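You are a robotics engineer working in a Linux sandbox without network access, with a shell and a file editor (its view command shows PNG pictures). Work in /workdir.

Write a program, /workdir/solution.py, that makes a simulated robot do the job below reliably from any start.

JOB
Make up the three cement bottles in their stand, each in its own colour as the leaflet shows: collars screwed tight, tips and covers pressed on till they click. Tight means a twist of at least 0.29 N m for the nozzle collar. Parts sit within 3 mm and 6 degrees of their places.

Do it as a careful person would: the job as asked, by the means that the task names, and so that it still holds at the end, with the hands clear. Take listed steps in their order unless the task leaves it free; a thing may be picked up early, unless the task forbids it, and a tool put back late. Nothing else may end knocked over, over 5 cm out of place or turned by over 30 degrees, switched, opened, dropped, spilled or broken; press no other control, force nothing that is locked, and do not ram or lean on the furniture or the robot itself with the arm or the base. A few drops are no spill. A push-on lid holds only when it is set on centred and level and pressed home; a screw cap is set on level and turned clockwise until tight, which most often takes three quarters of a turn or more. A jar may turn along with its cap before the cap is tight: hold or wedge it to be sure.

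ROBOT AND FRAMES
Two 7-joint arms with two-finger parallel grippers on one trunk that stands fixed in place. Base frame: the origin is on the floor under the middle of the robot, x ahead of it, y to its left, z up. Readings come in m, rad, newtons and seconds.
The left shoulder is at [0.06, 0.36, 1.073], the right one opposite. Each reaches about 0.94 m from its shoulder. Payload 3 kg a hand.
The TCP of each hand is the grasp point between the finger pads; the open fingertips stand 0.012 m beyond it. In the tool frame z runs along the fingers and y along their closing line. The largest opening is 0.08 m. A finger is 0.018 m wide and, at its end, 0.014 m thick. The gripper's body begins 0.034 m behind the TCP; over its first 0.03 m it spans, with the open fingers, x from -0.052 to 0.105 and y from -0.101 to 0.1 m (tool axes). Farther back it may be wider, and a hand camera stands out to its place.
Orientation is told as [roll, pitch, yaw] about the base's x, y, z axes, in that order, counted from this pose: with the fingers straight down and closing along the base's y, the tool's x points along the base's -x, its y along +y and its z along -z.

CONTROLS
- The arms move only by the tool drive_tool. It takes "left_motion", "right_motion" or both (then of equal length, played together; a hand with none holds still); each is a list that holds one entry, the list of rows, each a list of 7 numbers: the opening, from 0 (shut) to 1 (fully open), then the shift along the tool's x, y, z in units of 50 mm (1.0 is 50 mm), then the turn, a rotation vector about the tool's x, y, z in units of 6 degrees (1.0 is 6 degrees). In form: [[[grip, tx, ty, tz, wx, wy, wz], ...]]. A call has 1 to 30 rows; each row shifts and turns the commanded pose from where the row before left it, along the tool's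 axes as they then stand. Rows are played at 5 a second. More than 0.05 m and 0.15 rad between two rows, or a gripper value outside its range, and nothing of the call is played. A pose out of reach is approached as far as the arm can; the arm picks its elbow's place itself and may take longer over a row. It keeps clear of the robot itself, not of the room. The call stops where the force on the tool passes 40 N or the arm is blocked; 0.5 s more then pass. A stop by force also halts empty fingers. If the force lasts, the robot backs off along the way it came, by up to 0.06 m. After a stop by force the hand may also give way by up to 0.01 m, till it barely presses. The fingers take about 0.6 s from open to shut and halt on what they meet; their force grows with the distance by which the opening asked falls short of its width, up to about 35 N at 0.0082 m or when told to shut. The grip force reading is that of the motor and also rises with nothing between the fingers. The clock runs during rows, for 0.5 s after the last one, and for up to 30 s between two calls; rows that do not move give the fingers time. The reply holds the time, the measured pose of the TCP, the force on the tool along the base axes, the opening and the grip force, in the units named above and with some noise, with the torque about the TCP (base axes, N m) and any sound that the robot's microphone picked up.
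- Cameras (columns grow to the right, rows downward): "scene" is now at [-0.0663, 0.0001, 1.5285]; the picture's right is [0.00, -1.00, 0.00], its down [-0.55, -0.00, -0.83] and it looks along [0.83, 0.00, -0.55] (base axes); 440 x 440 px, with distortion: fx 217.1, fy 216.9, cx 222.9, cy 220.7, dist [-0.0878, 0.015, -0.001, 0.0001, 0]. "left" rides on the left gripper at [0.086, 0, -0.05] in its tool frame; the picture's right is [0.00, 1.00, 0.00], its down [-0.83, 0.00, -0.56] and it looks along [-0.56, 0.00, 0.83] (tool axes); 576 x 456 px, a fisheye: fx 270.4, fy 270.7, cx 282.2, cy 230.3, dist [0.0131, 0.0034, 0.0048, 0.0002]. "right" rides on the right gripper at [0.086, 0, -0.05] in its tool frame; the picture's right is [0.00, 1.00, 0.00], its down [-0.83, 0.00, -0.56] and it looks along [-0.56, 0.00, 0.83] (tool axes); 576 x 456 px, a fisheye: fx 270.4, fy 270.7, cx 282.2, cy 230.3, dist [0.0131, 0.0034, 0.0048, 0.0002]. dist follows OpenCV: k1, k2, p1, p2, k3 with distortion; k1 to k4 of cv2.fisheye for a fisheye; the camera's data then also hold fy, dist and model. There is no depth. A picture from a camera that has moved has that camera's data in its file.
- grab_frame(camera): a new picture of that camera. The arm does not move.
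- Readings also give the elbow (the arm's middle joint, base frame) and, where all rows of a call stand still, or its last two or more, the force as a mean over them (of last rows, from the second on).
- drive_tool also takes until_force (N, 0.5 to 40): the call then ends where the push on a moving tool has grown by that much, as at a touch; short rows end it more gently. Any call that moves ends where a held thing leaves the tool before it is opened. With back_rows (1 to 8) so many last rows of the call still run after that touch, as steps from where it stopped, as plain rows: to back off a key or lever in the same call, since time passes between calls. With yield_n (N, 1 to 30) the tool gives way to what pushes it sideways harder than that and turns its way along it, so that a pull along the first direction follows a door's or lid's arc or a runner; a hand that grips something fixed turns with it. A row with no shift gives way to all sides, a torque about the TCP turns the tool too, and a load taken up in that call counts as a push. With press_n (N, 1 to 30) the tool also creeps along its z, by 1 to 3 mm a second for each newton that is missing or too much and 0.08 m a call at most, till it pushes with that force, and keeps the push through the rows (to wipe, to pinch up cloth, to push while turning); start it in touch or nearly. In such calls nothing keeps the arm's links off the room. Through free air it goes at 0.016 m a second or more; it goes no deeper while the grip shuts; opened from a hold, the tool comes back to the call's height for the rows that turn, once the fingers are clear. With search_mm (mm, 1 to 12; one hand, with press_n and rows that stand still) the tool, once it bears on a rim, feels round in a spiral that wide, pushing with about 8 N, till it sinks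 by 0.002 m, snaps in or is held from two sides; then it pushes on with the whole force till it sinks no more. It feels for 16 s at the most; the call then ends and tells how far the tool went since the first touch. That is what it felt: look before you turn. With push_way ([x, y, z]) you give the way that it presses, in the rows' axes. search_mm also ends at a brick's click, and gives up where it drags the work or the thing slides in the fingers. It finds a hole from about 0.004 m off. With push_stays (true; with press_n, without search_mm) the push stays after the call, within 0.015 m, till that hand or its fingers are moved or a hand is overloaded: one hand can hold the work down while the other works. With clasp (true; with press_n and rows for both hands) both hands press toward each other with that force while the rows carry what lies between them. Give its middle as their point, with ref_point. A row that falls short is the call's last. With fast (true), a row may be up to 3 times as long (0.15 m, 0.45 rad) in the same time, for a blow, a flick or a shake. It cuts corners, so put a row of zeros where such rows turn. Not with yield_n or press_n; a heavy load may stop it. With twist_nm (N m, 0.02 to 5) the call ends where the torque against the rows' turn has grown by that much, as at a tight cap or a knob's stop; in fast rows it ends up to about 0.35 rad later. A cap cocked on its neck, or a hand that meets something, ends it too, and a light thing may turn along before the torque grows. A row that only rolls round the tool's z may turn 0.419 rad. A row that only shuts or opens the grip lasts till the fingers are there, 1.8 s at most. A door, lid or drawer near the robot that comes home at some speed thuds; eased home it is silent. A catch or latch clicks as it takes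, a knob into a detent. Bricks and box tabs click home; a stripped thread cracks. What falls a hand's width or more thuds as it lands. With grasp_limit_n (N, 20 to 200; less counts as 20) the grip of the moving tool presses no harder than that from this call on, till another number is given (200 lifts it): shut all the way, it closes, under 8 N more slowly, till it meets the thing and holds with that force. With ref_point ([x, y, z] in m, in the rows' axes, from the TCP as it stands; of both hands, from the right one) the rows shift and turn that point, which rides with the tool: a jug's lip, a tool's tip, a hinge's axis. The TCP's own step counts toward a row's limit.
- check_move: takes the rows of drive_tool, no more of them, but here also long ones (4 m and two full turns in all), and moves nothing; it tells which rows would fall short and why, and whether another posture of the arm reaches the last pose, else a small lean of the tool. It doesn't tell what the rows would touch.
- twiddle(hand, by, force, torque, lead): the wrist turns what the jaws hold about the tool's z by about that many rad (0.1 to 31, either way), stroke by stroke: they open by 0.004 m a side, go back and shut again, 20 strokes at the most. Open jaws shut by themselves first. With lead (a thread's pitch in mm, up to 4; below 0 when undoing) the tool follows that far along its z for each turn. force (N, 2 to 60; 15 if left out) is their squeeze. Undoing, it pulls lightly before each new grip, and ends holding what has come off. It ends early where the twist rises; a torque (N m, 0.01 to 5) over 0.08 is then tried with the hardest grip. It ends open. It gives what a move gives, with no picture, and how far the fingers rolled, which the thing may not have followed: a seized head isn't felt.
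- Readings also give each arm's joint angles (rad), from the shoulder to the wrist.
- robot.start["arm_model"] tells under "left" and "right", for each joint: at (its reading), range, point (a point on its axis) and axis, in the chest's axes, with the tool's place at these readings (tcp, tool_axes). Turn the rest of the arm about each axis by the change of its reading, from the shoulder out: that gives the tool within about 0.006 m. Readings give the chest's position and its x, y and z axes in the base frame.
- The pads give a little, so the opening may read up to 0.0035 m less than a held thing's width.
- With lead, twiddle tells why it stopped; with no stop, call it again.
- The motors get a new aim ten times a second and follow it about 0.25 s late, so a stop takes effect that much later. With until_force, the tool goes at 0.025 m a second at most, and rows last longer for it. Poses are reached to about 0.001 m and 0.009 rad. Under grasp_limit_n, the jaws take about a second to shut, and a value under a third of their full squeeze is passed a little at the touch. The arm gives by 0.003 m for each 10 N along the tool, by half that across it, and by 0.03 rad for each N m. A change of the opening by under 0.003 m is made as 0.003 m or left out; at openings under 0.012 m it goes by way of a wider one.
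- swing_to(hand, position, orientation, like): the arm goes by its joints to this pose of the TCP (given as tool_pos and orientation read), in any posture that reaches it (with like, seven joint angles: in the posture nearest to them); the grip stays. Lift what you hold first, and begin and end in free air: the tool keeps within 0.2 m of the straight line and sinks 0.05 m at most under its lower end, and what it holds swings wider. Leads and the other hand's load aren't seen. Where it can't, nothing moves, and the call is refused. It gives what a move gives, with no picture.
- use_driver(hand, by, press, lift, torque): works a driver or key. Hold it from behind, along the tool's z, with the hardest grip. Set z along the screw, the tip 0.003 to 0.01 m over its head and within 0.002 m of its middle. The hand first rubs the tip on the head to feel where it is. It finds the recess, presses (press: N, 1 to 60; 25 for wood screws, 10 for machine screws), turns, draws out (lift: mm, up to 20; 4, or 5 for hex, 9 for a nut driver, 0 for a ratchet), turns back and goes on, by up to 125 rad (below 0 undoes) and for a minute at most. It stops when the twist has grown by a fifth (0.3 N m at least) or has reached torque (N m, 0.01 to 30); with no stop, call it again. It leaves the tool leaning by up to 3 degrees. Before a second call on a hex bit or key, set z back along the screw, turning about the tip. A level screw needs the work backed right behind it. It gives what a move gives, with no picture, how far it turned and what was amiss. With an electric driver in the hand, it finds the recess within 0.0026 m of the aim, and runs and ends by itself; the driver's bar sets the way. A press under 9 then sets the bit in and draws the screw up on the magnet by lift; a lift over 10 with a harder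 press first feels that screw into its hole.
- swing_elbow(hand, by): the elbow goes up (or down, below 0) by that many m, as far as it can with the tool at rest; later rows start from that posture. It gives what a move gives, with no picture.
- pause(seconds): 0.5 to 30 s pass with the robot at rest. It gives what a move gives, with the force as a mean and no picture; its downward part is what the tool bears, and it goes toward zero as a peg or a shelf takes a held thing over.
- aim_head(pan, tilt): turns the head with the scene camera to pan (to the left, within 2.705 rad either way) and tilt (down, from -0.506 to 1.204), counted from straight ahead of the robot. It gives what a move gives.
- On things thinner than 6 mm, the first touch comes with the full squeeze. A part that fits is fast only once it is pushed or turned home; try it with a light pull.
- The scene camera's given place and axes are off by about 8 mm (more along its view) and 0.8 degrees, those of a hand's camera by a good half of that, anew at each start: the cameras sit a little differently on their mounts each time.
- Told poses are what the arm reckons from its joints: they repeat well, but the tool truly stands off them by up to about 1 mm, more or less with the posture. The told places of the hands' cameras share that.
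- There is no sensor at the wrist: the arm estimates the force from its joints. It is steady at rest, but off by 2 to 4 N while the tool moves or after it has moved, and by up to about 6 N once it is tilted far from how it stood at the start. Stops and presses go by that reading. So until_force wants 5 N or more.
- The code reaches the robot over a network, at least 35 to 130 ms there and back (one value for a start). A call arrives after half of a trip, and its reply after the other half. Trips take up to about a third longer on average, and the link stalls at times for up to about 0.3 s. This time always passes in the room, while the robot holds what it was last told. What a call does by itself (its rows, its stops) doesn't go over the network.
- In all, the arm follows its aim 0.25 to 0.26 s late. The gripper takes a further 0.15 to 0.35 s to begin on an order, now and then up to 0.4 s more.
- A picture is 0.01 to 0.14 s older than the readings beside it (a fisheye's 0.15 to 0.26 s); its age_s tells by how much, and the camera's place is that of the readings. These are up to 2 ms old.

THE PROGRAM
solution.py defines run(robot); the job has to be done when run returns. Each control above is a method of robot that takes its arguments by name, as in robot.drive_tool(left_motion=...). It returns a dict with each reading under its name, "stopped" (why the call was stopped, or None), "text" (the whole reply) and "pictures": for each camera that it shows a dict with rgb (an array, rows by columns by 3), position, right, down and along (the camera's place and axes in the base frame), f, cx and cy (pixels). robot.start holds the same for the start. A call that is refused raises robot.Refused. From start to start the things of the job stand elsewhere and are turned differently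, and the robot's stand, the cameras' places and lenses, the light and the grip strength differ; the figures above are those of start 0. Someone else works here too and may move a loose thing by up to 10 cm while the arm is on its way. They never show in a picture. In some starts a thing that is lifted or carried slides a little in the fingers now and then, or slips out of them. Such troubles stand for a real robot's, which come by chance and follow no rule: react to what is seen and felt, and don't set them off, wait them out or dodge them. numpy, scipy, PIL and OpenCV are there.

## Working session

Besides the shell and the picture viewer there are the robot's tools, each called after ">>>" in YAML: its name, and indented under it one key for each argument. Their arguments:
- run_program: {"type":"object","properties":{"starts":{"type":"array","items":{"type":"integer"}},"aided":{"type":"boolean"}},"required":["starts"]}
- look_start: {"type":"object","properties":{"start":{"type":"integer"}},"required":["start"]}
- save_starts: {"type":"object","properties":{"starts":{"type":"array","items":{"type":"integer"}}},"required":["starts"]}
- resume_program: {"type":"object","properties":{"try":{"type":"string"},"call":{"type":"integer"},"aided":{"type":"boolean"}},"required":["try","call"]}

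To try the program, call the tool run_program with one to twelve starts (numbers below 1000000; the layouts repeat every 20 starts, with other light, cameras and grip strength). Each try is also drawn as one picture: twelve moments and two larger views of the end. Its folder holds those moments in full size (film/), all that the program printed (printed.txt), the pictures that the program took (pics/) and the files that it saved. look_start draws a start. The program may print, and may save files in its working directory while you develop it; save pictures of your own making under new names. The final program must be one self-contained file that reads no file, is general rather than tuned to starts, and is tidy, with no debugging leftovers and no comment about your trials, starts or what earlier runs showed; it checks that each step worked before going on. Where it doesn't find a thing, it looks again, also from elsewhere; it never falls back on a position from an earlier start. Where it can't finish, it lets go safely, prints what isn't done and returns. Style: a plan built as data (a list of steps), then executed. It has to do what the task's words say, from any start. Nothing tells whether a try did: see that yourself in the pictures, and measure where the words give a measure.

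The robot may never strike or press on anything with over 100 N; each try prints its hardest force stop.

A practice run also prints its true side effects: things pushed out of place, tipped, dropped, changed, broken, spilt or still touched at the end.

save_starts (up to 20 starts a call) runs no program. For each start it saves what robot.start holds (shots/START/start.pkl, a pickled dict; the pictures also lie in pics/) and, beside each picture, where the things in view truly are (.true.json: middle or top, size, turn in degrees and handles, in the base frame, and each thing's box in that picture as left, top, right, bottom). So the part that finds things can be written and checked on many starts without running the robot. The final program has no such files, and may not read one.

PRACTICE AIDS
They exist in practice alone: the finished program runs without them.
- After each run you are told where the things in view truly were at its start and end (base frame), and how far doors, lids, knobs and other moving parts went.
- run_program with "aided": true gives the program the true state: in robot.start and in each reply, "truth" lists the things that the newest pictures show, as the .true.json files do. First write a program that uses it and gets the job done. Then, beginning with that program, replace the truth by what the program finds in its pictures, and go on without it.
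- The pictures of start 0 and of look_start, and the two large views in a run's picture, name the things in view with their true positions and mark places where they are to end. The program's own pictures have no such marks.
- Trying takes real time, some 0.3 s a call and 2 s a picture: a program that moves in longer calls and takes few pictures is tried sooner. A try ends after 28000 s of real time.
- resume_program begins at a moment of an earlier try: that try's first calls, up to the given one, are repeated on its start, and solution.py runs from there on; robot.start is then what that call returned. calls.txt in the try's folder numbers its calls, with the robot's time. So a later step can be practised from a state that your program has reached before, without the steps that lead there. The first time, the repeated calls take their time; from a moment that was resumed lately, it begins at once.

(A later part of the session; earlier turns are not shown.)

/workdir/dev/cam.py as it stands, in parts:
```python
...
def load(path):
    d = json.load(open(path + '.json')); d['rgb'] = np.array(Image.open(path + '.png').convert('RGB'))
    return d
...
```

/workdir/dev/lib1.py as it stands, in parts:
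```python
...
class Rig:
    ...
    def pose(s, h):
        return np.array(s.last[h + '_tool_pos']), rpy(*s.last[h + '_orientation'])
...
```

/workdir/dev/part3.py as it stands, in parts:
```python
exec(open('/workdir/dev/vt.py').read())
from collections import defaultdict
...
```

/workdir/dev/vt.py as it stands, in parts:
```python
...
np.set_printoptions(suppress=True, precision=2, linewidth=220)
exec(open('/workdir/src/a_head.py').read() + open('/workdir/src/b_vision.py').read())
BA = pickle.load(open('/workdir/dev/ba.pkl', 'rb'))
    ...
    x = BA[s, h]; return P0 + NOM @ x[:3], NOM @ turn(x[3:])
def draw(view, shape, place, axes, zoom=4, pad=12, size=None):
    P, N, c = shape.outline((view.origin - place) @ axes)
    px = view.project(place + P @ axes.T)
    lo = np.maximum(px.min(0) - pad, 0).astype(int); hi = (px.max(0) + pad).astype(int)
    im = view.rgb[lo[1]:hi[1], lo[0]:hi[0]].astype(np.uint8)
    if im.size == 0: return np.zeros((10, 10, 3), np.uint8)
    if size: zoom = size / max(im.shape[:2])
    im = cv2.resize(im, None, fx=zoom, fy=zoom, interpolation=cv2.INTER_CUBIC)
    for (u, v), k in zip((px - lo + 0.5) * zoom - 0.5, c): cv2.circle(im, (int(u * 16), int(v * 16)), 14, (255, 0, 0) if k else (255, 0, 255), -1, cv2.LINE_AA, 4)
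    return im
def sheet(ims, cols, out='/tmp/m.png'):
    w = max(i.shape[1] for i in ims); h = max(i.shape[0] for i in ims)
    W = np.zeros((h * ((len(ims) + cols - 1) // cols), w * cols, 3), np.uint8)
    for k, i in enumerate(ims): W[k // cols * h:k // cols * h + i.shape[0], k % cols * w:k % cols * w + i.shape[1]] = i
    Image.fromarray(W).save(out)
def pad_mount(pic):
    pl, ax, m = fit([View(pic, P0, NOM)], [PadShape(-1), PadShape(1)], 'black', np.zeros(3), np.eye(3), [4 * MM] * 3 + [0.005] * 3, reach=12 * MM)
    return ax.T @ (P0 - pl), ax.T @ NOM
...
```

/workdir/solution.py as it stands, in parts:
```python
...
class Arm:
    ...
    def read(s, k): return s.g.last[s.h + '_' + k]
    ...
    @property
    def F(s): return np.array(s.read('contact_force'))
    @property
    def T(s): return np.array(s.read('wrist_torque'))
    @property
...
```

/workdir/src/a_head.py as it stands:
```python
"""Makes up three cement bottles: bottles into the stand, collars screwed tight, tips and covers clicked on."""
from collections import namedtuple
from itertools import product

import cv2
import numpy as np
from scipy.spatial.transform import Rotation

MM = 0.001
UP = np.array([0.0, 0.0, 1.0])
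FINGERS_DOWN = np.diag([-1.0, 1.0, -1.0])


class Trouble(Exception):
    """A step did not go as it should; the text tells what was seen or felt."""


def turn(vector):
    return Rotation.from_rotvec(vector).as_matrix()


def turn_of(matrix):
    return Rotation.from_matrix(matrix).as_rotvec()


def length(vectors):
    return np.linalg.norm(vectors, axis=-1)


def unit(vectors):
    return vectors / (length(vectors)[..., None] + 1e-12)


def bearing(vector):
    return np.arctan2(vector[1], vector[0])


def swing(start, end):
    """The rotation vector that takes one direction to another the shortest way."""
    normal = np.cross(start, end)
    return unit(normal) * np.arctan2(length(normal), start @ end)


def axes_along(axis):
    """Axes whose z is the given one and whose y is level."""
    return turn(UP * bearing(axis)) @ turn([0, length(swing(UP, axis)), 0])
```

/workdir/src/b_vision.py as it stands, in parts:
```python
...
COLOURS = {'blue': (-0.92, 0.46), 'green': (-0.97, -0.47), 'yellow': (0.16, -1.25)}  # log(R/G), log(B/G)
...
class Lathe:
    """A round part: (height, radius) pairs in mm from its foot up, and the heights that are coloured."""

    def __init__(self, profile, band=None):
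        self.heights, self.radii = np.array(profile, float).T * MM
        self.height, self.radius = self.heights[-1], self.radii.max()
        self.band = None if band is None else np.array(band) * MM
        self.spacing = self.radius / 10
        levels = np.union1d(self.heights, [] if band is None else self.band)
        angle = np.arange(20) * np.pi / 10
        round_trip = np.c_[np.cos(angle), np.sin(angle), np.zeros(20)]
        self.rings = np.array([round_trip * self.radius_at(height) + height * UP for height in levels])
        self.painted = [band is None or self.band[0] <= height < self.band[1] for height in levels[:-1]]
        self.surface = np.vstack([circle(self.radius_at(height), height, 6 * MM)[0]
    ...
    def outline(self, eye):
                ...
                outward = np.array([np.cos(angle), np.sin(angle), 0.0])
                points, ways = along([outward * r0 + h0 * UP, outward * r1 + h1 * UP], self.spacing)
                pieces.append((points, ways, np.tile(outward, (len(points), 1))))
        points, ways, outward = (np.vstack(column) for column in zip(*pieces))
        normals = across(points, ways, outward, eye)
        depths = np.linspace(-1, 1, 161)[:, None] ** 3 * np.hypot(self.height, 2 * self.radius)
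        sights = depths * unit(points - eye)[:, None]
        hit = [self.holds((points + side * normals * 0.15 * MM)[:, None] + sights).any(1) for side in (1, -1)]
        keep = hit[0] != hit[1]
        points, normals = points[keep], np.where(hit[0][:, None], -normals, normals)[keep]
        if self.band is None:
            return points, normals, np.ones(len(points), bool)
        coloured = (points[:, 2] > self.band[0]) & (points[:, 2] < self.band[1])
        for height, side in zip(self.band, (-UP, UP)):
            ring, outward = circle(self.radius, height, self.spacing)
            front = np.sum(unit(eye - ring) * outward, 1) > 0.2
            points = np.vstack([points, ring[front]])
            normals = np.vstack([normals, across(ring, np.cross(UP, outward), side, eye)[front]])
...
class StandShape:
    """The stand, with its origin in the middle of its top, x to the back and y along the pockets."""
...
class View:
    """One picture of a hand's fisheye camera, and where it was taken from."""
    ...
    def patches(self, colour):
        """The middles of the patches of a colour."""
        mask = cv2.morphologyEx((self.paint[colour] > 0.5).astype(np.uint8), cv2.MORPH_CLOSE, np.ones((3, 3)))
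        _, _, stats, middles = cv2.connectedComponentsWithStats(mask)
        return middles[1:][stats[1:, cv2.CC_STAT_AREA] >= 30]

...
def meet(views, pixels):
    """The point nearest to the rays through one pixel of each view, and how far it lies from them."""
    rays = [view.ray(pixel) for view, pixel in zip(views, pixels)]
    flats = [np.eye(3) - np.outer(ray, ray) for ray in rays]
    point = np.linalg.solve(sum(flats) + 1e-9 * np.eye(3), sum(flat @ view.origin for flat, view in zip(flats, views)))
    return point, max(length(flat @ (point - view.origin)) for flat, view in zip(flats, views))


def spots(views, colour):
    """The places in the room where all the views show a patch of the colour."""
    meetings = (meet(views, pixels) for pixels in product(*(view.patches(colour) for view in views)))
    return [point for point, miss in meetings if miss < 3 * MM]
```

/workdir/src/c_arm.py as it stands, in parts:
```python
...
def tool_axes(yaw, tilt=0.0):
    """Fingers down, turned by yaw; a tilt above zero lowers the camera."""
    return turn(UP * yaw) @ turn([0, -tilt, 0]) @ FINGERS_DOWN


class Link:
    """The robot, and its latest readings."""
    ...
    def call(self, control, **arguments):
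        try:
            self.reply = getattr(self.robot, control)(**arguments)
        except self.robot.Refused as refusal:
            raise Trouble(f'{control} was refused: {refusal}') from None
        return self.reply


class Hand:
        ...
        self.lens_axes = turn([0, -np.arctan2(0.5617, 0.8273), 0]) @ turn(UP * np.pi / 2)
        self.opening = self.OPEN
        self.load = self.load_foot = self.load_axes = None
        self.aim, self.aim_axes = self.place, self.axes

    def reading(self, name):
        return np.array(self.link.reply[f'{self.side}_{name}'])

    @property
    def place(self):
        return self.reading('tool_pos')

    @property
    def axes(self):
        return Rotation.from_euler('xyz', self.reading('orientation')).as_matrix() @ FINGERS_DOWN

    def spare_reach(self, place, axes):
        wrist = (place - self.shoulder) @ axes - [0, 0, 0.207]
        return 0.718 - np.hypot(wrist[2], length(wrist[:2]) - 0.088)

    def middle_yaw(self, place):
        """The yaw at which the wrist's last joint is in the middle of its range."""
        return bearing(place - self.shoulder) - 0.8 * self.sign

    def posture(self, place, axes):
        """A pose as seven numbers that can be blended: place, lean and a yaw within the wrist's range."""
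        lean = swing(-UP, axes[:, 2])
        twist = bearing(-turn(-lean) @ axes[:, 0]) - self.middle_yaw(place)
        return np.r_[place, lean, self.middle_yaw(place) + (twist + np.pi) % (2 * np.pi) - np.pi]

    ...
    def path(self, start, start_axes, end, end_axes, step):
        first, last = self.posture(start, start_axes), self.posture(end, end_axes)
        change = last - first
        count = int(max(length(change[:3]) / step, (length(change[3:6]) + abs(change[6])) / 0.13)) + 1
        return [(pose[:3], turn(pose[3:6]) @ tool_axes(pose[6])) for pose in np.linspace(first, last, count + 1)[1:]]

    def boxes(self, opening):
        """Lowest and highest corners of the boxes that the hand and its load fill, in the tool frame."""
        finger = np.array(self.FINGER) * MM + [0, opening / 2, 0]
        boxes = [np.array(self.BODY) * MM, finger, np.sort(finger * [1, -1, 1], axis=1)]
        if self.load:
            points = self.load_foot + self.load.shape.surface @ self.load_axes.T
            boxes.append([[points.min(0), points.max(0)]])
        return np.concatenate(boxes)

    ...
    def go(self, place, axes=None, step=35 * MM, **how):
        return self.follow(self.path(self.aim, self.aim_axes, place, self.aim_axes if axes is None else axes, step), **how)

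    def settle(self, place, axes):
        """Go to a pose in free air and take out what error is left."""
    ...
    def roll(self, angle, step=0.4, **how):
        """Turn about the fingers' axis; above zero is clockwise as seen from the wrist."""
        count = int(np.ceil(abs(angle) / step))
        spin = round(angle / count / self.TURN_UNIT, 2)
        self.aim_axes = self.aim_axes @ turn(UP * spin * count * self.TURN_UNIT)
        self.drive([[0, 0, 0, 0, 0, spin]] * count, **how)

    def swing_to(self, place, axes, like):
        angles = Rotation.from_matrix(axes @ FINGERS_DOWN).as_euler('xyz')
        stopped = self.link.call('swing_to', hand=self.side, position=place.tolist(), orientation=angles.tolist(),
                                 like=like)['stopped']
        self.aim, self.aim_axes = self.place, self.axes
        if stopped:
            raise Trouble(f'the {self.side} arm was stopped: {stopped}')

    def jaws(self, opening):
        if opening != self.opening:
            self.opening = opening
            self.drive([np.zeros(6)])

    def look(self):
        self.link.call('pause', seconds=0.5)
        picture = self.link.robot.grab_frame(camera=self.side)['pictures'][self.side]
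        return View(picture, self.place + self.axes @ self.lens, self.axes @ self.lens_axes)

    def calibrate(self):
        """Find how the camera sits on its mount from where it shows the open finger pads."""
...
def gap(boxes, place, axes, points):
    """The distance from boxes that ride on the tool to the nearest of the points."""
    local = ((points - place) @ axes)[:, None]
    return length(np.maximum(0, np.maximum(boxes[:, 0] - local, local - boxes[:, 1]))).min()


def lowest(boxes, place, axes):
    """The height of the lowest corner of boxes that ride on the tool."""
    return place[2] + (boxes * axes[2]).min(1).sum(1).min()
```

```bash
cd /workdir; python3 - <<'E'
s=open('/workdir/src/b_vision.py').read()
s=s.replace('''    """A round part: (height, radius) pairs in mm from its foot up, and the heights that are coloured."""

    def __init__(self, profile, band=None):
        self.heights, self.radii = np.array(profile, float).T * MM
''','''    """A round part: (height, radius) pairs from its foot up, its coloured heights and its hidden depth, in mm."""

    def __init__(self, profile, band=None, sunk=-1):
        self.heights, self.radii = np.array(profile, float).T * MM
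        self.sunk = sunk * MM
''')
s=s.replace("keep = hit[0] != hit[1]\n","keep = (hit[0] != hit[1]) & (points[:, 2] > self.sunk)\n")
open('/workdir/src/b_vision.py','w').write(s)
E
cat > src/d_things.py <<'E'
# ---------------------------------------------------------------- things

# grip: height of the pads on the part; tilt: the hand's preferred lean;
# mouth, seat: height of the part's foot on its base where it first meets it and where it comes to rest.
Kind = namedtuple('Kind', 'name shape grip tilt mouth seat')
BOTTLE_PROFILE = [(0, 18.5), (2.5, 21), (52, 21), (56.7, 19.9), (60.8, 17.4), (63.5, 12), (64.5, 9), (74, 9), (76, 8.3)]
COLLAR_PROFILE = [(0, 12.7), (0.4, 13), (11.5, 13), (13, 12.4), (15.5, 5.7), (23.7, 5.5), (23.8, 2.7), (29.5, 2.4)]
SEATED_BOTTLE = Lathe(BOTTLE_PROFILE, band=(30, 48), sunk=25)
BOTTLE = Kind('bottle', Lathe(BOTTLE_PROFILE, band=(30, 48)), 43 * MM, 0.0, 22 * MM, 0.0)
COLLAR = Kind('collar', Lathe(COLLAR_PROFILE), 10.5 * MM, 0.25, 76 * MM, 74 * MM)
TIP = Kind('tip', Lathe([(0, 5.8), (11, 5.8), (11.1, 3.7), (32.8, 1.0)]), 11.5 * MM, 0.4, 30 * MM, 24 * MM)
COVER = Kind('cover', Lathe([(0, 6.3), (24, 6.35), (26, 6.0), (28, 2.7)]), 12.5 * MM, 0.4, 33 * MM, 11 * MM)
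COLLAR_HOME = 66 * MM


class Stand:
    """The stand: the middle of its top, its axes, and which pocket each colour's label marks."""

    def __init__(self, top, axes, pockets):
        self.top, self.axes, self.pockets = top, axes, pockets
        self.empty = set(pockets.values())

    @classmethod
    def find(cls, views):
        """The stand, if the views show its three labels in a row with its outline behind them."""
        for labels in product(*(spots(views, colour) for colour in COLOURS)):
            order = np.argsort([label[1] for label in labels])
            right, middle, left = (labels[k] for k in order)
            span = left - right
            if max(abs(length(span) - 2 * StandShape.PITCH), length(left + right - 2 * middle), abs(span[2])) < 15 * MM:
                axes = turn(UP * (bearing(span) - np.pi / 2))
                top = (left + middle + right) / 3 + axes @ [StandShape.HALF[0], 0, StandShape.HEIGHT / 2]
                stand = cls(top, axes, dict(zip(COLOURS, np.argsort(order) - 1)))
                if stand.measure(views):
                    return stand
        return None

    def measure(self, views):
        top, axes, matched = fit(views, [StandShape(self.empty)], None, self.top, self.axes,
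                                 [5 * MM] * 3 + [1e-5, 1e-5, 0.05])
        if matched > 0.45:
            self.top, self.axes = top, axes
        return matched > 0.45

    def surface(self):
        grid = np.mgrid[-1:1:9j, -1:1:27j].reshape(2, -1).T * StandShape.HALF
        return self.top + np.vstack([np.c_[grid, np.full(len(grid), z)] for z in (0, -14 * MM)]) @ self.axes.T


class Pocket:
    def __init__(self, stand, colour):
        self.stand, self.colour, self.index = stand, colour, stand.pockets[colour]

    def __str__(self):
        return f'{self.colour} pocket'

    def at(self, height):
        return self.stand.top + self.stand.axes @ [0, self.index * StandShape.PITCH, height - StandShape.DEPTH]

    def measure(self, views):
        return self.stand.measure(views)


class Part:
    """A bottle, collar, tip or cover, the base that it goes on, and its pose where that is known."""
    POSES = [np.eye(3)] + [axes_along(np.array([np.cos(a), np.sin(a), 0])) for a in np.arange(18) * np.pi / 9]

    def __init__(self, kind, colour, base):
        self.kind, self.colour, self.base = kind, colour, base
        self.foot, self.axes, self.lost_near = None, np.eye(3), None
        self.on_base = False

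    def __str__(self):
        return f'{self.colour} {self.kind.name}'

    @property
    def shape(self):
        return SEATED_BOTTLE if self.kind is BOTTLE and self.on_base else self.kind.shape

    @property
    def lean(self):
        return length(swing(UP, self.axes[:, 2]))

    def at(self, height):
        return self.foot + self.axes[:, 2] * height

    def surface(self):
        return self.foot + self.shape.surface @ self.axes.T

    def lose(self, near):
        self.foot, self.lost_near, self.on_base = None, near, False

    def overlap(self, views, foot, axes):
        return np.mean([view.overlap(self.shape, self.colour, foot, axes)[0] for view in views])

    def measure(self, views, reach=10 * MM):
        """Correct the pose by the views; returns whether they show the part there."""
        foot, axes, matched = fit(views, [self.shape], self.colour, self.foot, self.axes, [5 * MM] * 3 + [0.1] * 3,
                                  reach=reach)
        seen = matched > 0.45 and self.overlap(views, foot, axes) > 0.5
        if seen:
            self.foot, self.axes = foot, axes
        return seen

    def guesses(self, views, spot, poses):
        """For each of the poses: how well the part would explain the patch of colour at the spot, and where."""
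        for axes in poses:
            foot = spot - axes[:, 2] * self.shape.height / 2
            foot += spot - meet(views, [view.overlap(self.shape, self.colour, foot, axes)[1] for view in views])[0]
            yield self.overlap(views, foot, axes), self, foot, axes


E
cat > src/e_job.py <<'E'
# ---------------------------------------------------------------- the bench: looking and getting about

Stance = namedtuple('Stance', 'cost place axes')


class Bench:
    """What is known of the bench, and the ways to look at it and to move over it."""

    def __init__(self, robot):
        self.link = Link(robot)
        self.left, self.right = self.hands = Hand(self.link, 'left'), Hand(self.link, 'right')
        self.stand, self.board, self.parts = None, None, {}

    def obstacles(self, near, *without):
        things = [self.stand] + [part for part in self.parts.values() if part.foot is not None and part not in without]
        points = np.vstack([thing.surface() for thing in things])
        return np.vstack([points[length((points - near)[:, :2]) < 0.2], near - 10 * UP])

    def room(self, hand, place, axes):
        """The free distance round the hand and its load in that pose."""
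        boxes = hand.boxes(hand.reading('width'))
        return min(gap(boxes, place, axes, self.obstacles(place)), lowest(boxes, place, axes) - self.board)

    def travel(self, hand, place, axes):
        """Up, across and down, just high enough for the hand and its load to pass over everything."""
        start, start_axes = hand.aim, hand.aim_axes
        needed = min(12 * MM, self.room(hand, start, start_axes), self.room(hand, place, axes)) - 1 * MM
        for height in max(start[2], place[2]) + np.arange(20) * 10 * MM:
            ends = [np.r_[end[:2], height] for end in (start, place)]
            if all(self.room(hand, *pose) > needed for pose in hand.path(ends[0], start_axes, ends[1], axes, 15 * MM)):
                break
        if height - start[2] > 5 * MM:
            hand.go(ends[0], start_axes, 20 * MM)
        if height - place[2] > 5 * MM:
            hand.go(ends[1], axes)
        hand.go(place, axes, 25 * MM)

    def park(self, hand):
        place = np.array([0.52, 0.36 * hand.sign, self.board + 0.24])
        if hand.is_level:
            hand.go(hand.aim + hand.aim_axes[:, 2] * (0.58 - hand.aim[0]))
            hand.go(np.r_[hand.aim[:2], place[2] + 0.03])
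            hand.swing_to(place + 0.03 * UP, FINGERS_DOWN, [0.0, 0.3, 0.0, 1.9, 0.0, 1.0, 0.0])
        elif length(hand.place - place) > 0.05:
            self.travel(hand, place, FINGERS_DOWN)

    def make_way_for(self, hand):
        for other in self.hands:
            if other is not hand or other.is_level:
                self.park(other)

    def look_both_sides(self, hand, place, axes, back=45 * MM, aside=25 * MM):
        """Two views of what lies at the fingers in that pose, from a little way back."""
        views = []
        for side in sorted((-aside, aside), key=lambda side: length(place + axes[:, 1] * side - hand.place)):
            post = hand.within_reach(place + axes @ [0, side, -back], axes)
            while self.room(hand, post, axes) < 8 * MM:
                post = post + 5 * MM * UP
            self.travel(hand, post, axes)
            views.append(hand.look())
        return views

    def find_stand(self):
        for x, hand, y in product((0.58, 0.46), self.hands, (0.14, 0.34)):
            views = []
            for side in (0.05, -0.05):
                hand.go(np.array([x, (y + side) * hand.sign, 1.0]), FINGERS_DOWN)
                views.append(hand.look())
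            stand = Stand.find(views)
            if stand:
                return stand
            hand.go(np.array([0.52, 0.36 * hand.sign, 1.0]), FINGERS_DOWN)
        raise Trouble('the stand is not to be seen')

    def search(self, views, parts):
        """Give lost parts the poses that best explain the patches of their colours."""
        guesses = []
        for colour in {part.colour for part in parts}:
            for spot in spots(views, colour):
                height = spot[2] - self.board
                poses = Part.POSES[:None if height < 50 * MM else 1] if -10 * MM < height < 0.14 else []
                guesses += [guess for part in parts if part.colour == colour for guess in part.guesses(views, spot, poses)]
        for overlap, part, foot, axes in sorted(guesses, key=lambda guess: -guess[0]):
            if overlap > 0.55 and part.foot is None and self.could_rest(part, foot, axes):
                part.foot, part.axes = foot, axes

    def could_rest(self, part, foot, axes):
        """Whether the pose is one on the bench, on the stand or on the part's base, and not taken by another part."""
        middle = foot + axes[:, 2] * part.shape.height / 2
        for other in self.parts.values():
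            if other.foot is not None and other is not part.base and length(other.at(other.shape.height / 2) - middle) < 12 * MM:
                return False
        height = (foot + part.shape.surface @ axes.T)[:, 2].min() - self.board
        over_stand = (np.abs((middle - self.stand.top) @ self.stand.axes)[:2] < StandShape.HALF).all()
        return -12 * MM < height < (0.13 if over_stand else 14 * MM)

    def survey(self, parts):
        """Look over the bench from one place after another till all these parts are found."""
        row = [self.stand.top + [0, y, 0] for y in (-0.3, 0.3, -0.1, 0.1)]
        targets = [part.lost_near for part in parts if part.lost_near is not None] + row
        for (nearer, yaw), target in product(((0.07, 0.0), (0.04, 0.9), (0.04, -0.9), (0.2, 0.0)), targets):
            lost = [part for part in parts if part.foot is None]
            if not lost:
                return
            hand = min((hand for hand in self.hands if not hand.load), key=lambda hand: length(hand.shoulder - target))
            self.make_way_for(hand)
            hand.jaws(hand.OPEN)
            place = np.r_[target[0] - nearer, target[1], self.board + 0.17]
            self.search(self.look_both_sides(hand, place, tool_axes(yaw), 0.0, 40 * MM), lost)
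        lost = [str(part) for part in parts if part.foot is None]
        if lost:
            raise Trouble('not to be seen: ' + ', '.join(lost))

    def notice_changes(self, views, hand):
        """Follow loose parts near the hand that are no longer where they were."""
        loose = [part for part in self.parts.values() if part.foot is not None and not part.on_base]
        for part in loose:
            if length(part.foot - hand.place) < 0.25 and part.overlap(views, part.foot, part.axes) < 0.25:
                before = part.foot, part.axes
                part.foot = None
                self.search(views, [part])
                if part.foot is None:
                    part.foot, part.axes = before


# ---------------------------------------------------------------- handling parts

class Handler(Bench):
    """Picking parts up and putting them down."""
    TILTS = (0, 0.12, 0.25, 0.4, 0.6, 0.8, 1.0, 1.3, 1.57, 1.85, 2.1, -0.2, -0.4, -1.3, -1.57, -1.85, -2.1)
    GIVE = 0.6 * MM

    @staticmethod
    def opening_for(part, slack):
        return round(2 * (part.shape.radius + slack), 3)

    def stance(self, hand, part, grip, goal, picking):
        """The best pose of a hand that has the part at the goal; grip and goal are each a foot and an axis."""
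        foot, axis = goal
        frame = np.eye(3) if axis[2] > 0.995 else axes_along(axis)
        floor = (foot + part.shape.surface @ frame.T)[:, 2].min() if picking or axis[2] < 0.5 else self.board
        upright = turn(swing(FINGERS_DOWN @ grip[1], UP)) @ FINGERS_DOWN
        boxes = hand.boxes(self.opening_for(part, (10 if picking else 4) * MM), loaded=False)
        others, own = self.obstacles(foot, part), foot + part.shape.surface @ frame.T
        stances = []
        for yaw in np.arange(24) * np.pi / 12:
            axes = frame @ turn(UP * yaw) @ upright
            place = foot - axes @ grip[0]
            rise = max(0.0, floor + 1.5 * MM - lowest(boxes, place, axes))
            if axes[2, 2] > -0.5 or rise > ((3 if axis[2] > 0.5 else 7) if picking else 2) * MM:
                continue
            place = place + rise * UP
            spare, twist = hand.spare_reach(place, axes), hand.twist(place, axes)
            if spare > 0 and abs(twist) < hand.TWIST_LIMIT and (not picking or gap(boxes, place, axes, own) > 1.5 * MM):
                room = min(gap(boxes, place + lift, axes, others) for lift in (0, 15 * MM * UP, -20 * MM * axes[:, 2]))
                cost = (0.1 * abs(twist - 0.8 * hand.sign) + 0.03 * length(turn_of(axes @ hand.axes.T))
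                        + max(0.0, 1.5 - room / (10 * MM)) + max(0.0, 0.5 - spare / (40 * MM)))
                stances += [Stance(cost, place, axes)] * int(room > 2.5 * MM)
        return min(stances, key=lambda stance: stance.cost, default=None)

    def choose_grasp(self, part, goals):
        """The hand and its stance at the part, for the first of the goals that one grip can serve."""
        for goal in goals:
            options = []
            for hand, tilt in product(self.hands, self.TILTS):
                axis = tool_axes(0, tilt).T @ UP
                grip = hand.PAD - axis * part.kind.grip, axis
                start = part.at(part.kind.grip) - UP * part.kind.grip, UP
                pick = self.stance(hand, part, grip, start if part.lean < 0.1 else (part.foot, part.axes[:, 2]), True)
                put = pick and self.stance(hand, part, grip, goal, False)
                if put:
                    options.append((pick.cost + put.cost + 2 * abs(tilt - part.kind.tilt), hand, pick))
            if options:
                return (*min(options, key=lambda option: option[0])[1:], goal)
        raise Trouble(f'no hand can get at the {part}')

    def resting_goals(self, part):
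        """Poses for a part at the clearest place in front of the stand: upright, and lying ready to be stood up."""
        places = [self.stand.top + self.stand.axes @ [-0.11, y, -StandShape.HEIGHT] for y in np.arange(-4, 6) * 0.03]
        place = max(places, key=lambda place: min(0.08, length(self.obstacles(place, part) - place).min())
                    - 0.05 * length(place - self.stand.top))
        back = self.stand.axes[:, 0]
        return [(place, UP), (place + back * part.shape.height / 2 + UP * part.shape.radius, -back)]

    def pick(self, part, goals):
        """Find the part, take it and lift it; returns the hand and the goal that its grip serves."""
        for _ in range(4):
            if part.foot is None:
                self.survey([part])
            hand, stance, goal = self.choose_grasp(part, goals)
            self.make_way_for(hand)
            hand.jaws(self.opening_for(part, 10 * MM))
            expected = part.at(part.kind.grip)
            views = self.look_both_sides(hand, stance.place, stance.axes)
            if not part.measure(views):
                part.lose(expected)
                self.search(views, [part])
                continue
            self.notice_changes(views, hand)
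            chosen, stance, goal = self.choose_grasp(part, goals)
            if chosen is hand and length(part.at(part.kind.grip) - expected) < 15 * MM:
                self.grasp(hand, part, stance)
                return hand, goal
        raise Trouble(f'the {part} is not where it was seen')

    def grasp(self, hand, part, stance):
        self.travel(hand, stance.place - 45 * MM * stance.axes[:, 2], stance.axes)
        hand.settle(stance.place - 35 * MM * stance.axes[:, 2], stance.axes)
        if not hand.go(stance.place + 1 * MM * UP, stance.axes, 5 * MM, until_force=8):
            raise Trouble(f'the hand met something on its way to the {part}')
        hand.settle(stance.place, stance.axes)
        if part.overlap([hand.look()], part.foot, part.axes) < 0.5:
            raise Trouble(f'the {part} is not between the open fingers')
        hand.take(part)
        hand.go(hand.aim + 30 * MM * UP, step=6 * MM)
        self.check_load(hand, hand.look())

    def check_load(self, hand, view):
        """See how the part sits in the fingers; returns whether it has shifted."""
        part = hand.load
        known, known_axes = hand.place + hand.axes @ hand.load_foot, hand.axes @ hand.load_axes
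        foot, axes, matched = fit([view], [part.shape], part.colour, known, known_axes,
                                  [2 * MM, 1 * MM, 2 * MM, 0.03, 0.1, 0.03], hand.axes)
        shifted = length(foot - known) > 1.2 * MM or length(axes[:, 2] - known_axes[:, 2]) > 0.05
        if shifted:
            hand.load_foot, hand.load_axes = (foot - hand.place) @ hand.axes, hand.axes.T @ axes
        return shifted

    def load_stance(self, hand, goal):
        stance = self.stance(hand, hand.load, (hand.load_foot, hand.load_axes[:, 2]), goal, False)
        if not stance:
            part = hand.load
            if goal[0][2] > self.board + part.shape.radius + 1 * MM:
                self.set_aside(hand)
            raise Trouble(f'the {part} cannot be put down as it is held')
        return stance

    def release(self, hand):
        """Take the push off the part, open the fingers and draw back; returns the part."""
        part = hand.load
        hand.go(np.r_[hand.aim[:2], hand.place[2] - 0.5 * MM], step=3 * MM)
        part.foot, part.axes = hand.place + hand.axes @ hand.load_foot, hand.axes @ hand.load_axes
        hand.load = None
        hand.jaws(self.opening_for(part, 4 * MM))
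        hand.go(hand.aim + 40 * MM * UP, step=8 * MM)
        return part

    def set_down(self, hand, goal):
        stance = self.load_stance(hand, goal)
        self.travel(hand, stance.place + 20 * MM * UP, stance.axes)
        hand.go(stance.place - 3 * MM * UP, step=3 * MM, until_force=6)
        self.release(hand)

    def set_aside(self, hand):
        grip = hand.load_foot, hand.load_axes[:, 2]
        goals = [goal for goal in self.resting_goals(hand.load) if self.stance(hand, hand.load, grip, goal, False)]
        if not goals:
            raise Trouble(f'there is no place to put the {hand.load} down')
        self.set_down(hand, goals[0])

    def fetch(self, part):
        """The hand that holds the part ready for its base; an awkward part is set down and taken anew."""
        for _ in range(3):
            holders = [hand for hand in self.hands if hand.load is part]
            if holders:
                return holders[0]
            goals = [(part.base.at(part.kind.seat), UP)] + self.resting_goals(part)
            hand, goal = self.pick(part, goals)
            if goal is goals[0]:
                return hand
            self.set_down(hand, goal)
        raise Trouble(f'the {part} cannot be brought upright')

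    def bring(self, part):
        """Fetch a part and hold it centred just over its base; returns the hand and its stance at the mouth."""
        hand = self.fetch(part)
        stance = self.load_stance(hand, (part.base.at(part.kind.mouth), UP))
        views = self.look_both_sides(hand, stance.place, stance.axes, 30 * MM)
        if not part.base.measure(views):
            raise Trouble(f'the {part.base} is not where it was')
        self.check_load(hand, views[-1])
        for _ in range(3):
            stance = self.load_stance(hand, (part.base.at(part.kind.mouth), UP))
            self.travel(hand, stance.place + 14 * MM * UP, stance.axes)
            hand.settle(stance.place + 3 * MM * UP, stance.axes)
            if not self.check_load(hand, hand.look()):
                return hand, stance
            hand.go(hand.aim + 11 * MM * UP)
        raise Trouble(f'the {part} keeps shifting in the fingers')

    def let_go_on_base(self, hand, stance, tolerance):
        """Release a part and see that it sits on its base."""
        part = self.release(hand)
        part.on_base = True
        seat = part.base.at(part.kind.seat)
        if not part.measure(self.look_both_sides(hand, stance.place, stance.axes, 35 * MM), 5 * MM):
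            part.lose(seat)
            raise Trouble(f'the {part} is not to be seen on the {part.base}')
        if length(part.foot - seat) > tolerance or part.lean > 0.1:
            part.on_base = False
            raise Trouble(f'the {part} sits {length(part.foot - seat) / MM:.1f} mm and {np.degrees(part.lean):.0f} degrees off')


# ---------------------------------------------------------------- the job's steps

class Job(Handler):
    def find_things(self, _):
        for hand in self.hands:
            hand.go(np.array([0.52, 0.36 * hand.sign, 1.0]), FINGERS_DOWN)
            hand.calibrate()
        self.stand = self.find_stand()
        self.board = self.stand.top[2] - StandShape.HEIGHT
        for colour in COLOURS:
            base = Pocket(self.stand, colour)
            for kind in (BOTTLE, COLLAR, TIP, COVER):
                base = self.parts[kind.name, colour] = Part(kind, colour, base)
        self.survey(list(self.parts.values()))

    def seat_bottle(self, colour):
        bottle = self.parts['bottle', colour]
        hand, stance = self.bring(bottle)
        floor = stance.place - BOTTLE.mouth * UP
        hand.go(floor - 3 * MM * UP, step=4 * MM, until_force=10)
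        if hand.place[2] - floor[2] > 3 * MM:
            raise Trouble(f'the {bottle} stopped {(hand.place[2] - floor[2]) / MM:.0f} mm short of the floor of its pocket')
        self.let_go_on_base(hand, stance, 3.5 * MM)
        self.stand.empty.discard(bottle.base.index)

    def set_collar(self, colour):
        hand, stance = self.bring(self.parts['collar', colour])
        hand.go(stance.place - 6 * MM * UP, step=2 * MM, until_force=10)
        self.let_go_on_base(hand, stance, 3.5 * MM)

    def reach_collar(self, collar, axes):
        """Bring the left hand's open fingers down round a collar, from straight above."""
        hand = self.left
        hand.jaws(self.opening_for(collar, 7 * MM))
        views = self.look_both_sides(hand, collar.at(13.5 * MM), axes)
        if not (collar.measure(views) and collar.base.measure(views)):
            raise Trouble(f'the {collar} is not to be seen on its bottle')
        self.travel(hand, collar.at(13.5 * MM) + 35 * MM * UP, axes)

    def run_down_collar(self, colour):
        collar, hand = self.parts['collar', colour], self.left
        self.make_way_for(hand)
        axes = tool_axes(hand.middle_yaw(collar.foot) + hand.TWIST_LIMIT)
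        self.reach_collar(collar, axes)
        if not hand.go(collar.at(14.5 * MM), axes, 5 * MM, until_force=8):
            raise Trouble(f'the hand met something on its way to the {collar}')
        for _ in range(8):
            last_stroke = collar.foot[2] - collar.base.foot[2] < COLLAR_HOME + 1.7 * MM
            hand.settle(collar.at(13.5 * MM), axes)
            hand.jaws(0.0)
            hand.roll(2 * hand.TWIST_LIMIT, 0.21, press_n=10)
            hand.go(hand.aim + 6 * MM * UP, step=3 * MM)
            hand.jaws(self.opening_for(collar, 7 * MM))
            hand.aim, hand.aim_axes = hand.place, hand.axes
            views = [hand.look()]
            hand.roll(-2 * hand.TWIST_LIMIT)
            views.append(hand.look())
            if not (collar.measure(views, 5 * MM) and collar.base.measure(views, 5 * MM)):
                raise Trouble(f'the {collar} is not to be seen on its bottle')
            if last_stroke:
                hand.go(hand.aim + 40 * MM * UP, step=10 * MM)
                return
        raise Trouble(f'the {collar} does not run down its thread')

    def hold_bottle(self, bottle):
        """Take a bottle from the front with the right hand level, just over the stand."""
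        hand = self.right
        axes = self.stand.axes @ tool_axes(np.pi, -np.radians(87))
        ahead, aside = self.stand.axes[:, 0], self.stand.axes[:, 1]
        hand.jaws(self.opening_for(bottle, 8 * MM))
        if not hand.is_level:
            self.park(self.left)
            hand.swing_to(bottle.foot - 0.15 * ahead + 0.24 * UP, axes, [0.55, 1.0, 0.02, 1.59, -2.47, 1.0, -0.35])
        views = []
        for side in (20 * MM, -20 * MM):
            hand.go(bottle.foot - 65 * MM * ahead + side * aside + 65 * MM * UP, axes, 25 * MM)
            views.append(hand.look())
        if not bottle.measure(views):
            raise Trouble(f'the {bottle} is not where it was')
        place = bottle.at(49 * MM) - 8 * MM * ahead
        hand.settle(place - 40 * MM * ahead, axes)
        if not hand.go(place, axes, 5 * MM, until_force=8):
            raise Trouble(f'the hand met something on its way to the {bottle}')
        hand.settle(place, axes)
        hand.jaws(0.0)

    def twist_tight(self, collar, axes):
        """Ratchet a collar with the left hand till both wrists feel it to be tight."""
        hand, holder = self.left, self.right
        place, twists = collar.at(13.5 * MM), []
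        for _ in range(14):
            hand.settle(place, axes)
            rest = hand.reading('wrist_torque')[2] - holder.reading('wrist_torque')[2] if not twists else rest
            hand.jaws(0.0)
            for _ in range(6):
                hand.roll(np.radians(3))
                twists.append((hand.reading('wrist_torque')[2] - holder.reading('wrist_torque')[2] - rest) / 2)
                if len(twists) > 3 and np.mean(twists[-3:]) > 0.45:
                    break
            hand.roll(-np.radians(1.5))
            hand.jaws(self.opening_for(collar, 4 * MM))
            if np.mean(twists[-3:]) > 0.45 or sum(twist > 0.35 for twist in twists) > 14:
                return
        raise Trouble(f'the {collar} takes a twist of only {np.mean(twists[-5:]):.2f} N m')

    def tighten_collar(self, colour):
        collar, hand, holder = self.parts['collar', colour], self.left, self.right
        axes = self.stand.axes @ tool_axes(np.radians(42))
        self.hold_bottle(collar.base)
        self.travel(hand, collar.at(13.5 * MM) + 100 * MM * UP, axes)
        hand.jaws(self.opening_for(collar, 7 * MM))
        hand.settle(collar.at(13.5 * MM) + 90 * MM * UP, axes)
        if not hand.go(collar.at(14.5 * MM), axes, 5 * MM, until_force=8):
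            raise Trouble(f'the hand met something on its way to the {collar}')
        if not collar.measure([hand.look()], 5 * MM):
            raise Trouble(f'the {collar} is not between the open fingers')
        self.twist_tight(collar, axes)
        hand.go(hand.aim + 110 * MM * UP, step=15 * MM)
        holder.jaws(self.opening_for(collar.base, 1 * MM))
        holder.jaws(self.opening_for(collar.base, 8 * MM))
        holder.go(holder.aim - 57 * MM * self.stand.axes[:, 0] + 3 * MM * UP, step=10 * MM)

    def push(self, hand, place, depth):
        """Aim that far below a pose, leaning against the way that the arm gives; returns the push in N."""
        outward = unit((place - hand.shoulder) * [1, 1, 0])
        hand.go(place - depth * (UP + 0.12 * outward), step=1.5 * MM, until_force=30)
        return hand.reading('contact_force')[2]

    def click_on(self, part, entry):
        """Press a part onto its base; entry is the height over the seat at which it begins to bear."""
        hand, stance = self.bring(part)
        rest = hand.reading('contact_force')[2]
        bearing_at = stance.place - (part.kind.mouth - part.kind.seat - entry) * UP
        if not hand.go(bearing_at + 1 * MM * UP, step=3 * MM, until_force=7):
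            raise Trouble(f'the {part} met the top of the {part.base}')
        for depth in np.arange(9, 31, 3) * MM:
            force = self.push(hand, bearing_at, depth) - rest
            if 'heard' in self.link.reply['text']:
                self.push(hand, bearing_at, depth + 2 * MM)
                self.let_go_on_base(hand, stance, 2.5 * MM)
                return
            if force > 27 or (force > 7 and bearing_at[2] - hand.place[2] < 1.3 * MM):
                break
        hand.go(bearing_at, step=3 * MM)
        raise Trouble(f'the {part} did not click at {force:.0f} N')

    def fit_tip(self, colour):
        self.click_on(self.parts['tip', colour], 6 * MM)

    def fit_cover(self, colour):
        self.click_on(self.parts['cover', colour], 5 * MM)

    def back_off(self):
        """After trouble: let go of whatever is not being carried, and get the hands off the work."""
        for hand in self.hands:
            if not hand.load and hand.opening == 0:
                hand.jaws(min(hand.OPEN, round(float(hand.reading('width')) + 10 * MM, 3)))
            if self.board is not None and hand.place[2] < self.board + 0.17:
                away = -60 * MM * self.stand.axes[:, 0] if hand.is_level else (110 if self.right.is_level else 35) * MM * UP
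                hand.go(hand.aim + away, step=8 * MM)

    def clear_hands(self, _=None):
        for hand in self.hands:
            if hand.load:
                self.set_aside(hand)
            self.park(hand)


# ---------------------------------------------------------------- the plan

Step = namedtuple('Step', 'words action colour')
STAGES = [
    [('stand the {} bottle in its pocket', Job.seat_bottle)],
    [('set the {} collar on its bottle', Job.set_collar), ('screw the {} collar down', Job.run_down_collar)],
    [('tighten the {} collar', Job.tighten_collar)],
    [('press the {} tip on', Job.fit_tip)],
    [('press the {} cover on', Job.fit_cover)],
]
PLAN = [Step('find the stand and the parts', Job.find_things, None)] + [
    Step(words.format(colour), action, colour) for stage in STAGES for colour in COLOURS for words, action in stage]
TRIES = 5


def attempt(job, words, action, *arguments):
    """Try an action, backing off after each trouble; returns whether it worked."""
    for count in range(TRIES):
        try:
            if count:
                job.back_off()
            action(job, *arguments)
            return True
        except Trouble as trouble:
            print(f'{words}: {trouble}')
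    return False


def run(robot):
    job, undone = Job(robot), []
    for step in PLAN:
        blocked = any(earlier.colour in (None, step.colour) for earlier in undone)
        if blocked or not attempt(job, step.words, step.action, step.colour):
            undone.append(step)
            if not blocked and job.stand:
                attempt(job, 'let go', Job.back_off)
                attempt(job, 'clear the hands', Job.clear_hands)
    if job.stand:
        attempt(job, 'clear the hands', Job.clear_hands)
    print('Not done: ' + '; '.join(step.words for step in undone) if undone else 'All three bottles are made up.')
E
python3 - <<'E'
s=open('/workdir/src/c_arm.py').read()
s=s.replace('''    def spare_reach(self, place, axes):''','''    @property
    def is_level(self):
        return self.axes[2, 2] > -0.3

    def spare_reach(self, place, axes):''')
s=s.replace('''    def middle_yaw(self, place):''','''    def within_reach(self, place, axes):
        while self.spare_reach(place, axes) < 3 * MM:
            place = place + 2 * MM * unit(self.shoulder - place)
        return place

    def middle_yaw(self, place):''')
s=s.replace("def boxes(self, opening):","def boxes(self, opening, loaded=True):").replace("        if self.load:\n            points","        if loaded and self.load:\n            points")
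s=s.replace('''    def look(self):''','''    def take(self, part):
        """Shut the fingers on a part, which they centre between them."""
        self.load_foot, self.load_axes = (part.foot - self.place) @ self.axes, self.axes.T @ part.axes
        self.load_axes = turn(swing(self.load_axes[:, 2], unit(self.load_axes[:, 2] * [1, 0, 1]))) @ self.load_axes
        self.load_foot[1] = 0.0
        self.load = part
        part.lose(part.foot)
        self.jaws(0.0)

    def look(self):''')
open('/workdir/src/c_arm.py','w').write(s)
E
cat > dev/addon.py <<'E'


# ======================= development logging (not part of the final program)
import pickle, time, traceback
np.set_printoptions(suppress=True, precision=1, linewidth=220)
_T = {'truth': [], 'n': 0, 't0': time.time(), 'job': None, 'calls': 0, 'last': {}}
_NAMES = {'bottle': 'banded', 'collar': 'collar', 'tip': 'dispensing', 'cover': 'cover'}
_LOG = []
def _truth(part, foot, axis):
    mid = foot + axis * part.shape.height / 2
    c = [t for t in _T['truth'] if _NAMES[part.kind.name] in t['name']]
    if not c: return ''
    t = min(c, key=lambda t: length(np.array(t['centre']) - mid))
    return f"err {(mid - t['centre']) / MM} tilt {np.degrees(length(swing(UP, axis))):.1f}/{t['tilt']} yaw {t['yaw']}"
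def _look(self):
    self.link.call('pause', seconds=0.5)
    rep = self.link.robot.grab_frame(camera=self.side); _T['calls'] += 1
    picture = rep['pictures'][self.side]
    _T['truth'] = rep.get('truth') or []
    v = View(picture, self.place + self.axes @ self.lens, self.axes @ self.lens_axes)
    v.number = _T['calls']
    _LOG.append(dict(n=v.number, side=self.side, origin=v.origin, axes=v.axes, place=self.place, tool=self.axes, width=float(self.reading('width')),
                     cam={k: picture[k] for k in ('f', 'fy', 'cx', 'cy', 'dist')}, truth=_T['truth'], load=self.load and (str(self.load), self.load_foot.copy(), self.load_axes.copy())))
    return v
Hand.look = _look
_call0 = Link.call
def _call(self, control, **a):
    _T['calls'] += 1
    rep = _call0(self, control, **a)
    extra = [l[:110] for l in rep['text'].split('\n') if not l.startswith(('left', 'right', 'chest', 'head', 'time_s')) and l.strip()]
    if rep['stopped'] or any('heard' in l for l in extra): print(f"   #{_T['calls']} {control}", rep['stopped'], extra)
    return rep
Link.call = _call
_fit0 = fit
def fit(*a, **k):
    r = _fit0(*a, **k); _T['fit'] = r; return r
_measure0 = Part.measure
def _measure(self, views, *a):
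    before = self.foot
    ok = _measure0(self, views, *a)
    foot, axes, m = _T['fit']
    print(f"   #{views[-1].number} {self} {'ok' if ok else 'NO'} {foot / MM} moved {length(foot - before) / MM:.1f} m {m:.2f} iou {self.overlap(views, foot, axes):.2f}", _truth(self, foot, axes[:, 2]))
    return ok
Part.measure = _measure
_smeasure0 = Stand.measure
def _smeasure(self, views):
    ok = _smeasure0(self, views); top, axes, m = _T['fit']
    print(f"   #{views[-1].number} stand {'ok' if ok else 'NO'} {top / MM} yaw {np.degrees(turn_of(axes)[2]):.1f} m {m:.2f}", [(t['centre'], t['yaw']) for t in _T['truth'] if t['name'] == 'bottle stand'])
    return ok
Stand.measure = _smeasure
_check0 = Handler.check_load
def _check(self, hand, view):
    part = hand.load; f0, a0 = hand.load_foot, hand.load_axes
    r = _check0(self, hand, view)
    foot, axes, m = _T['fit']
    f1, a1 = (foot - hand.place) @ hand.axes, hand.axes.T @ axes
    print(f"   #{view.number} load {r} d {(f1 - f0) / MM} rot {np.degrees(swing(a0[:, 2], a1[:, 2]))} m {m:.2f} iou {part.overlap([view], foot, axes):.2f} w {hand.reading('width') / MM:.1f} | prior", _truth(part, hand.place + hand.axes @ f0, hand.axes @ a0[:, 2]), '| fit', _truth(part, foot, axes[:, 2]))
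    return r
Handler.check_load = _check
_choose0 = Handler.choose_grasp
def _choose(self, part, goals):
    t = time.process_time(); hand, st, goal = _choose0(self, part, goals)
    p = hand.posture(st.place, st.axes)
    print(f"   grasp {part} {hand.side} cost {st.cost:.2f} yaw {np.degrees(p[6]):.0f} lean {np.degrees(length(p[3:6])):.0f} cam {st.axes[2, 0]:.2f} goal {[g is goal for g in goals].index(True)} cpu {time.process_time() - t:.1f}")
    return hand, st, goal
Handler.choose_grasp = _choose
_search0 = Bench.search
def _search(self, views, parts):
    t = time.process_time(); _search0(self, views, parts)
    print(f"   #{views[-1].number} search cpu {time.process_time() - t:.1f}")
    for p in parts:
        if p.foot is not None: print(f"      found {p} {p.foot / MM} iou {p.overlap(views, p.foot, p.axes):.2f}", _truth(p, p.foot, p.axes[:, 2]))
        elif len(parts) < 3: print(f"      not found {p}", [(t['centre'], t['tilt'], t['yaw']) for t in _T['truth'] if _NAMES[p.kind.name] in t['name']])
Bench.search = _search
_push0 = Job.push
def _push(self, hand, place, depth):
    f = _push0(self, hand, place, depth)
    print(f"      push {depth / MM:.0f} at {(hand.place - place) / MM} F {hand.reading('contact_force')}")
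    return f
Job.push = _push
_roll0 = Hand.roll
def _roll(self, angle, *a, **k):
    _roll0(self, angle, *a, **k)
    if abs(angle) < 0.1:
        o = _T['job'].right
        print(f"      twist {np.degrees(angle):.0f} L {self.reading('wrist_torque')[2]:.2f} R {o.reading('wrist_torque')[2]:.2f} lag {np.degrees(turn_of(self.axes @ self.aim_axes.T)[2]):.1f} FL {self.reading('contact_force')} FR {o.reading('contact_force')}")
Hand.roll = _roll
_attempt0 = attempt
def attempt(job, words, action, *a):
    _T['job'] = job
    print(f"== #{_T['calls']} t={job.link.reply['time_s']:.0f} real {time.time() - _T['t0']:.0f} cpu {time.process_time():.0f}: {words}")
    if STOP_AT and words.startswith(STOP_AT): raise StopIteration
    state = {k: v for k, v in job.__dict__.items()}
    return _attempt0(job, words, action, *a)
_run0 = run
def run(robot):
    try: _run0(robot)
    except StopIteration: pass
    except Exception: traceback.print_exc()
    pickle.dump(_LOG, open('views.pkl', 'wb'))
E
cat > build.sh <<'E'
#!/bin/bash
# build.sh final | build.sh dev ["stop words"]
cd /workdir
cat src/a_head.py src/b_vision.py src/c_arm.py src/d_things.py src/e_job.py > solution.py
if [ "$1" = dev ]; then printf '\nSTOP_AT = "%s"\n' "$2" >> solution.py; cat dev/addon.py >> solution.py; fi
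python3 -c "import ast;ast.parse(open('solution.py').read())" && wc -l solution.py
E
chmod +x build.sh; ./build.sh dev "set the blue collar"; python3 -c "import solution"; grep -n "Refused" -r runs/*/solution.py | head -3
```

```text
1235 solution.py
```

>>> run_program:
  starts: [0]
  aided: true

```text
start 0: the program ran to its end; ended at 336 s after 310 calls; force stops 0; side effects: none; picture: runs/026_start0/film.png
truly, at the start (base frame, m): blue-banded bottle middle [0.72, 0.385, 0.766], turned -90.0 degrees; green-banded bottle middle [0.81, 0.33, 0.766], turned -90.0 degrees; yellow-banded bottle middle [0.81, 0.435, 0.766], turned -90.0 degrees; nozzle collar middle [0.83, -0.305, 0.743], turned -90.0 degrees; dispensing tip middle [0.75, -0.235, 0.752], turned -90.0 degrees; tip cover middle [0.68, -0.285, 0.75], turned -90.0 degrees; nozzle collar middle [0.83, -0.185, 0.743], turned -90.0 degrees; dispensing tip middle [0.75, -0.285, 0.752], turned -90.0 degrees; tip cover middle [0.68, -0.235, 0.75], turned -90.0 degrees; nozzle collar middle [0.83, -0.245, 0.743], turned -90.0 degrees; dispensing tip middle [0.75, -0.185, 0.752], turned -90.0 degrees; tip cover middle [0.68, -0.185, 0.75], turned -90.0 degrees; bottle stand middle [0.755, 0.055, 0.742], turned -90.0 degrees; cement bottle board middle [0.75, 0.055, 0.73], turned -90.0 degrees
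truly, at the end (base frame, m): blue-banded bottle middle [0.72, 0.385, 0.766], turned -90.0 degrees; green-banded bottle middle [0.81, 0.33, 0.766], turned -90.0 degrees; yellow-banded bottle middle [0.81, 0.435, 0.766], turned -90.0 degrees; nozzle collar middle [0.83, -0.305, 0.743], turned -90.0 degrees; dispensing tip middle [0.75, -0.235, 0.752], turned -90.0 degrees; tip cover middle [0.68, -0.285, 0.75], turned -90.0 degrees; nozzle collar middle [0.83, -0.185, 0.743], turned -90.0 degrees; dispensing tip middle [0.75, -0.285, 0.752], turned -90.0 degrees; tip cover middle [0.68, -0.235, 0.75], turned -90.0 degrees; nozzle collar middle [0.83, -0.245, 0.743], turned -90.0 degrees; dispensing tip middle [0.75, -0.185, 0.752], turned -90.0 degrees; tip cover middle [0.68, -0.185, 0.75], turned -90.0 degrees
== #0 t=0 real 0 cpu 1: find the stand and the parts
find the stand and the parts: the stand is not to be seen
find the stand and the parts: the stand is not to be seen
find the stand and the parts: the stand is not to be seen
find the stand and the parts: the stand is not to be seen
   #302 stand NO [ 757.1 -212.8  757.4] yaw 85.3 m 0.35 [([0.755, 0.055, 0.742], -90.0)]
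find the stand and the parts: the stand is not to be seen
Not done: find the stand and the parts; stand the blue bottle in its pocket; stand the green bottle in its pocket; stand the yellow bottle in its pocket; set the blue collar on its bottle; screw the blue collar down; set the green collar on its bottle; screw the green collar down; set the yellow collar on its bottle; screw the yellow collar down; tighten the blue collar; tighten the green collar; tighten the yellow collar; press the blue tip on; press the green tip on; press the yellow tip on; press the blue cover on; press the green cover on; press the yellow cover on
```

```bash
cd /workdir; wc -l src/*; ls runs/026_start0 runs/026_start0/pics | head -20; cat > dev/rv.py <<'E'
import pickle, glob, os, sys, time
from PIL import Image
exec(''.join(open('/workdir/src/'+f).read() for f in sorted(os.listdir('/workdir/src')) if f.endswith('.py')))
np.set_printoptions(suppress=True, precision=2, linewidth=220)
_s=open('/workdir/dev/vt.py').read(); exec(_s[_s.index('def draw'):_s.index('def pad_mount')])
class Run:
    def __init__(s, name):
        s.dir=glob.glob(f'/workdir/runs/{name}*')[0]
        s.log={e['n']:e for e in pickle.load(open(s.dir+'/views.pkl','rb'))}
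    def view(s,n):
        e=s.log[n]; f=glob.glob(f"{s.dir}/pics/{n:03d}_{e['side']}.png")[0]
        v=View(dict(e['cam'],rgb=np.array(Image.open(f))[...,:3]),e['origin'],e['axes']); v.e=e; v.number=n; return v
def paintmap(v): return (np.dstack([v.paint['yellow'],v.paint['green']+v.paint['yellow'],v.paint['blue']]).clip(0,1)*255).astype(np.uint8)
E
python3 - <<'E'
exec(open('/workdir/dev/rv.py').read())
r=Run('026'); ns=list(r.log); print(ns[:12])
V=[r.view(n) for n in ns[2:4]]
for c in COLOURS: print(c,[len(v.patches(c)) for v in V],[ (p*1000).round().tolist() for p in spots(V,c) if 0.7<p[2]<0.8 and p[0]<0.9])
sheet([v.rgb.astype(np.uint8) for v in V]+[paintmap(v) for v in V],2)
E
```

```text
   48 src/a_head.py
  273 src/b_vision.py
  189 src/c_arm.py
  112 src/d_things.py
  511 src/e_job.py
 1133 total
runs/026_start0:
calls.txt
film
film.png
pics
printed.txt
solution.py
views.pkl

runs/026_start0/pics:
000_left.json
000_left.png
000_right.json
000_right.png
000_scene.json
000_scene.png
003_left.json
003_left.png
007_right.json
007_right.png
[3, 6, 9, 12, 16, 19, 23, 26, 30, 33, 37, 40]Traceback (most recent call last):
  File "<stdin>", line 3, in <module>
  File "<string>", line 11, in view
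IndexError: list index out of range
```

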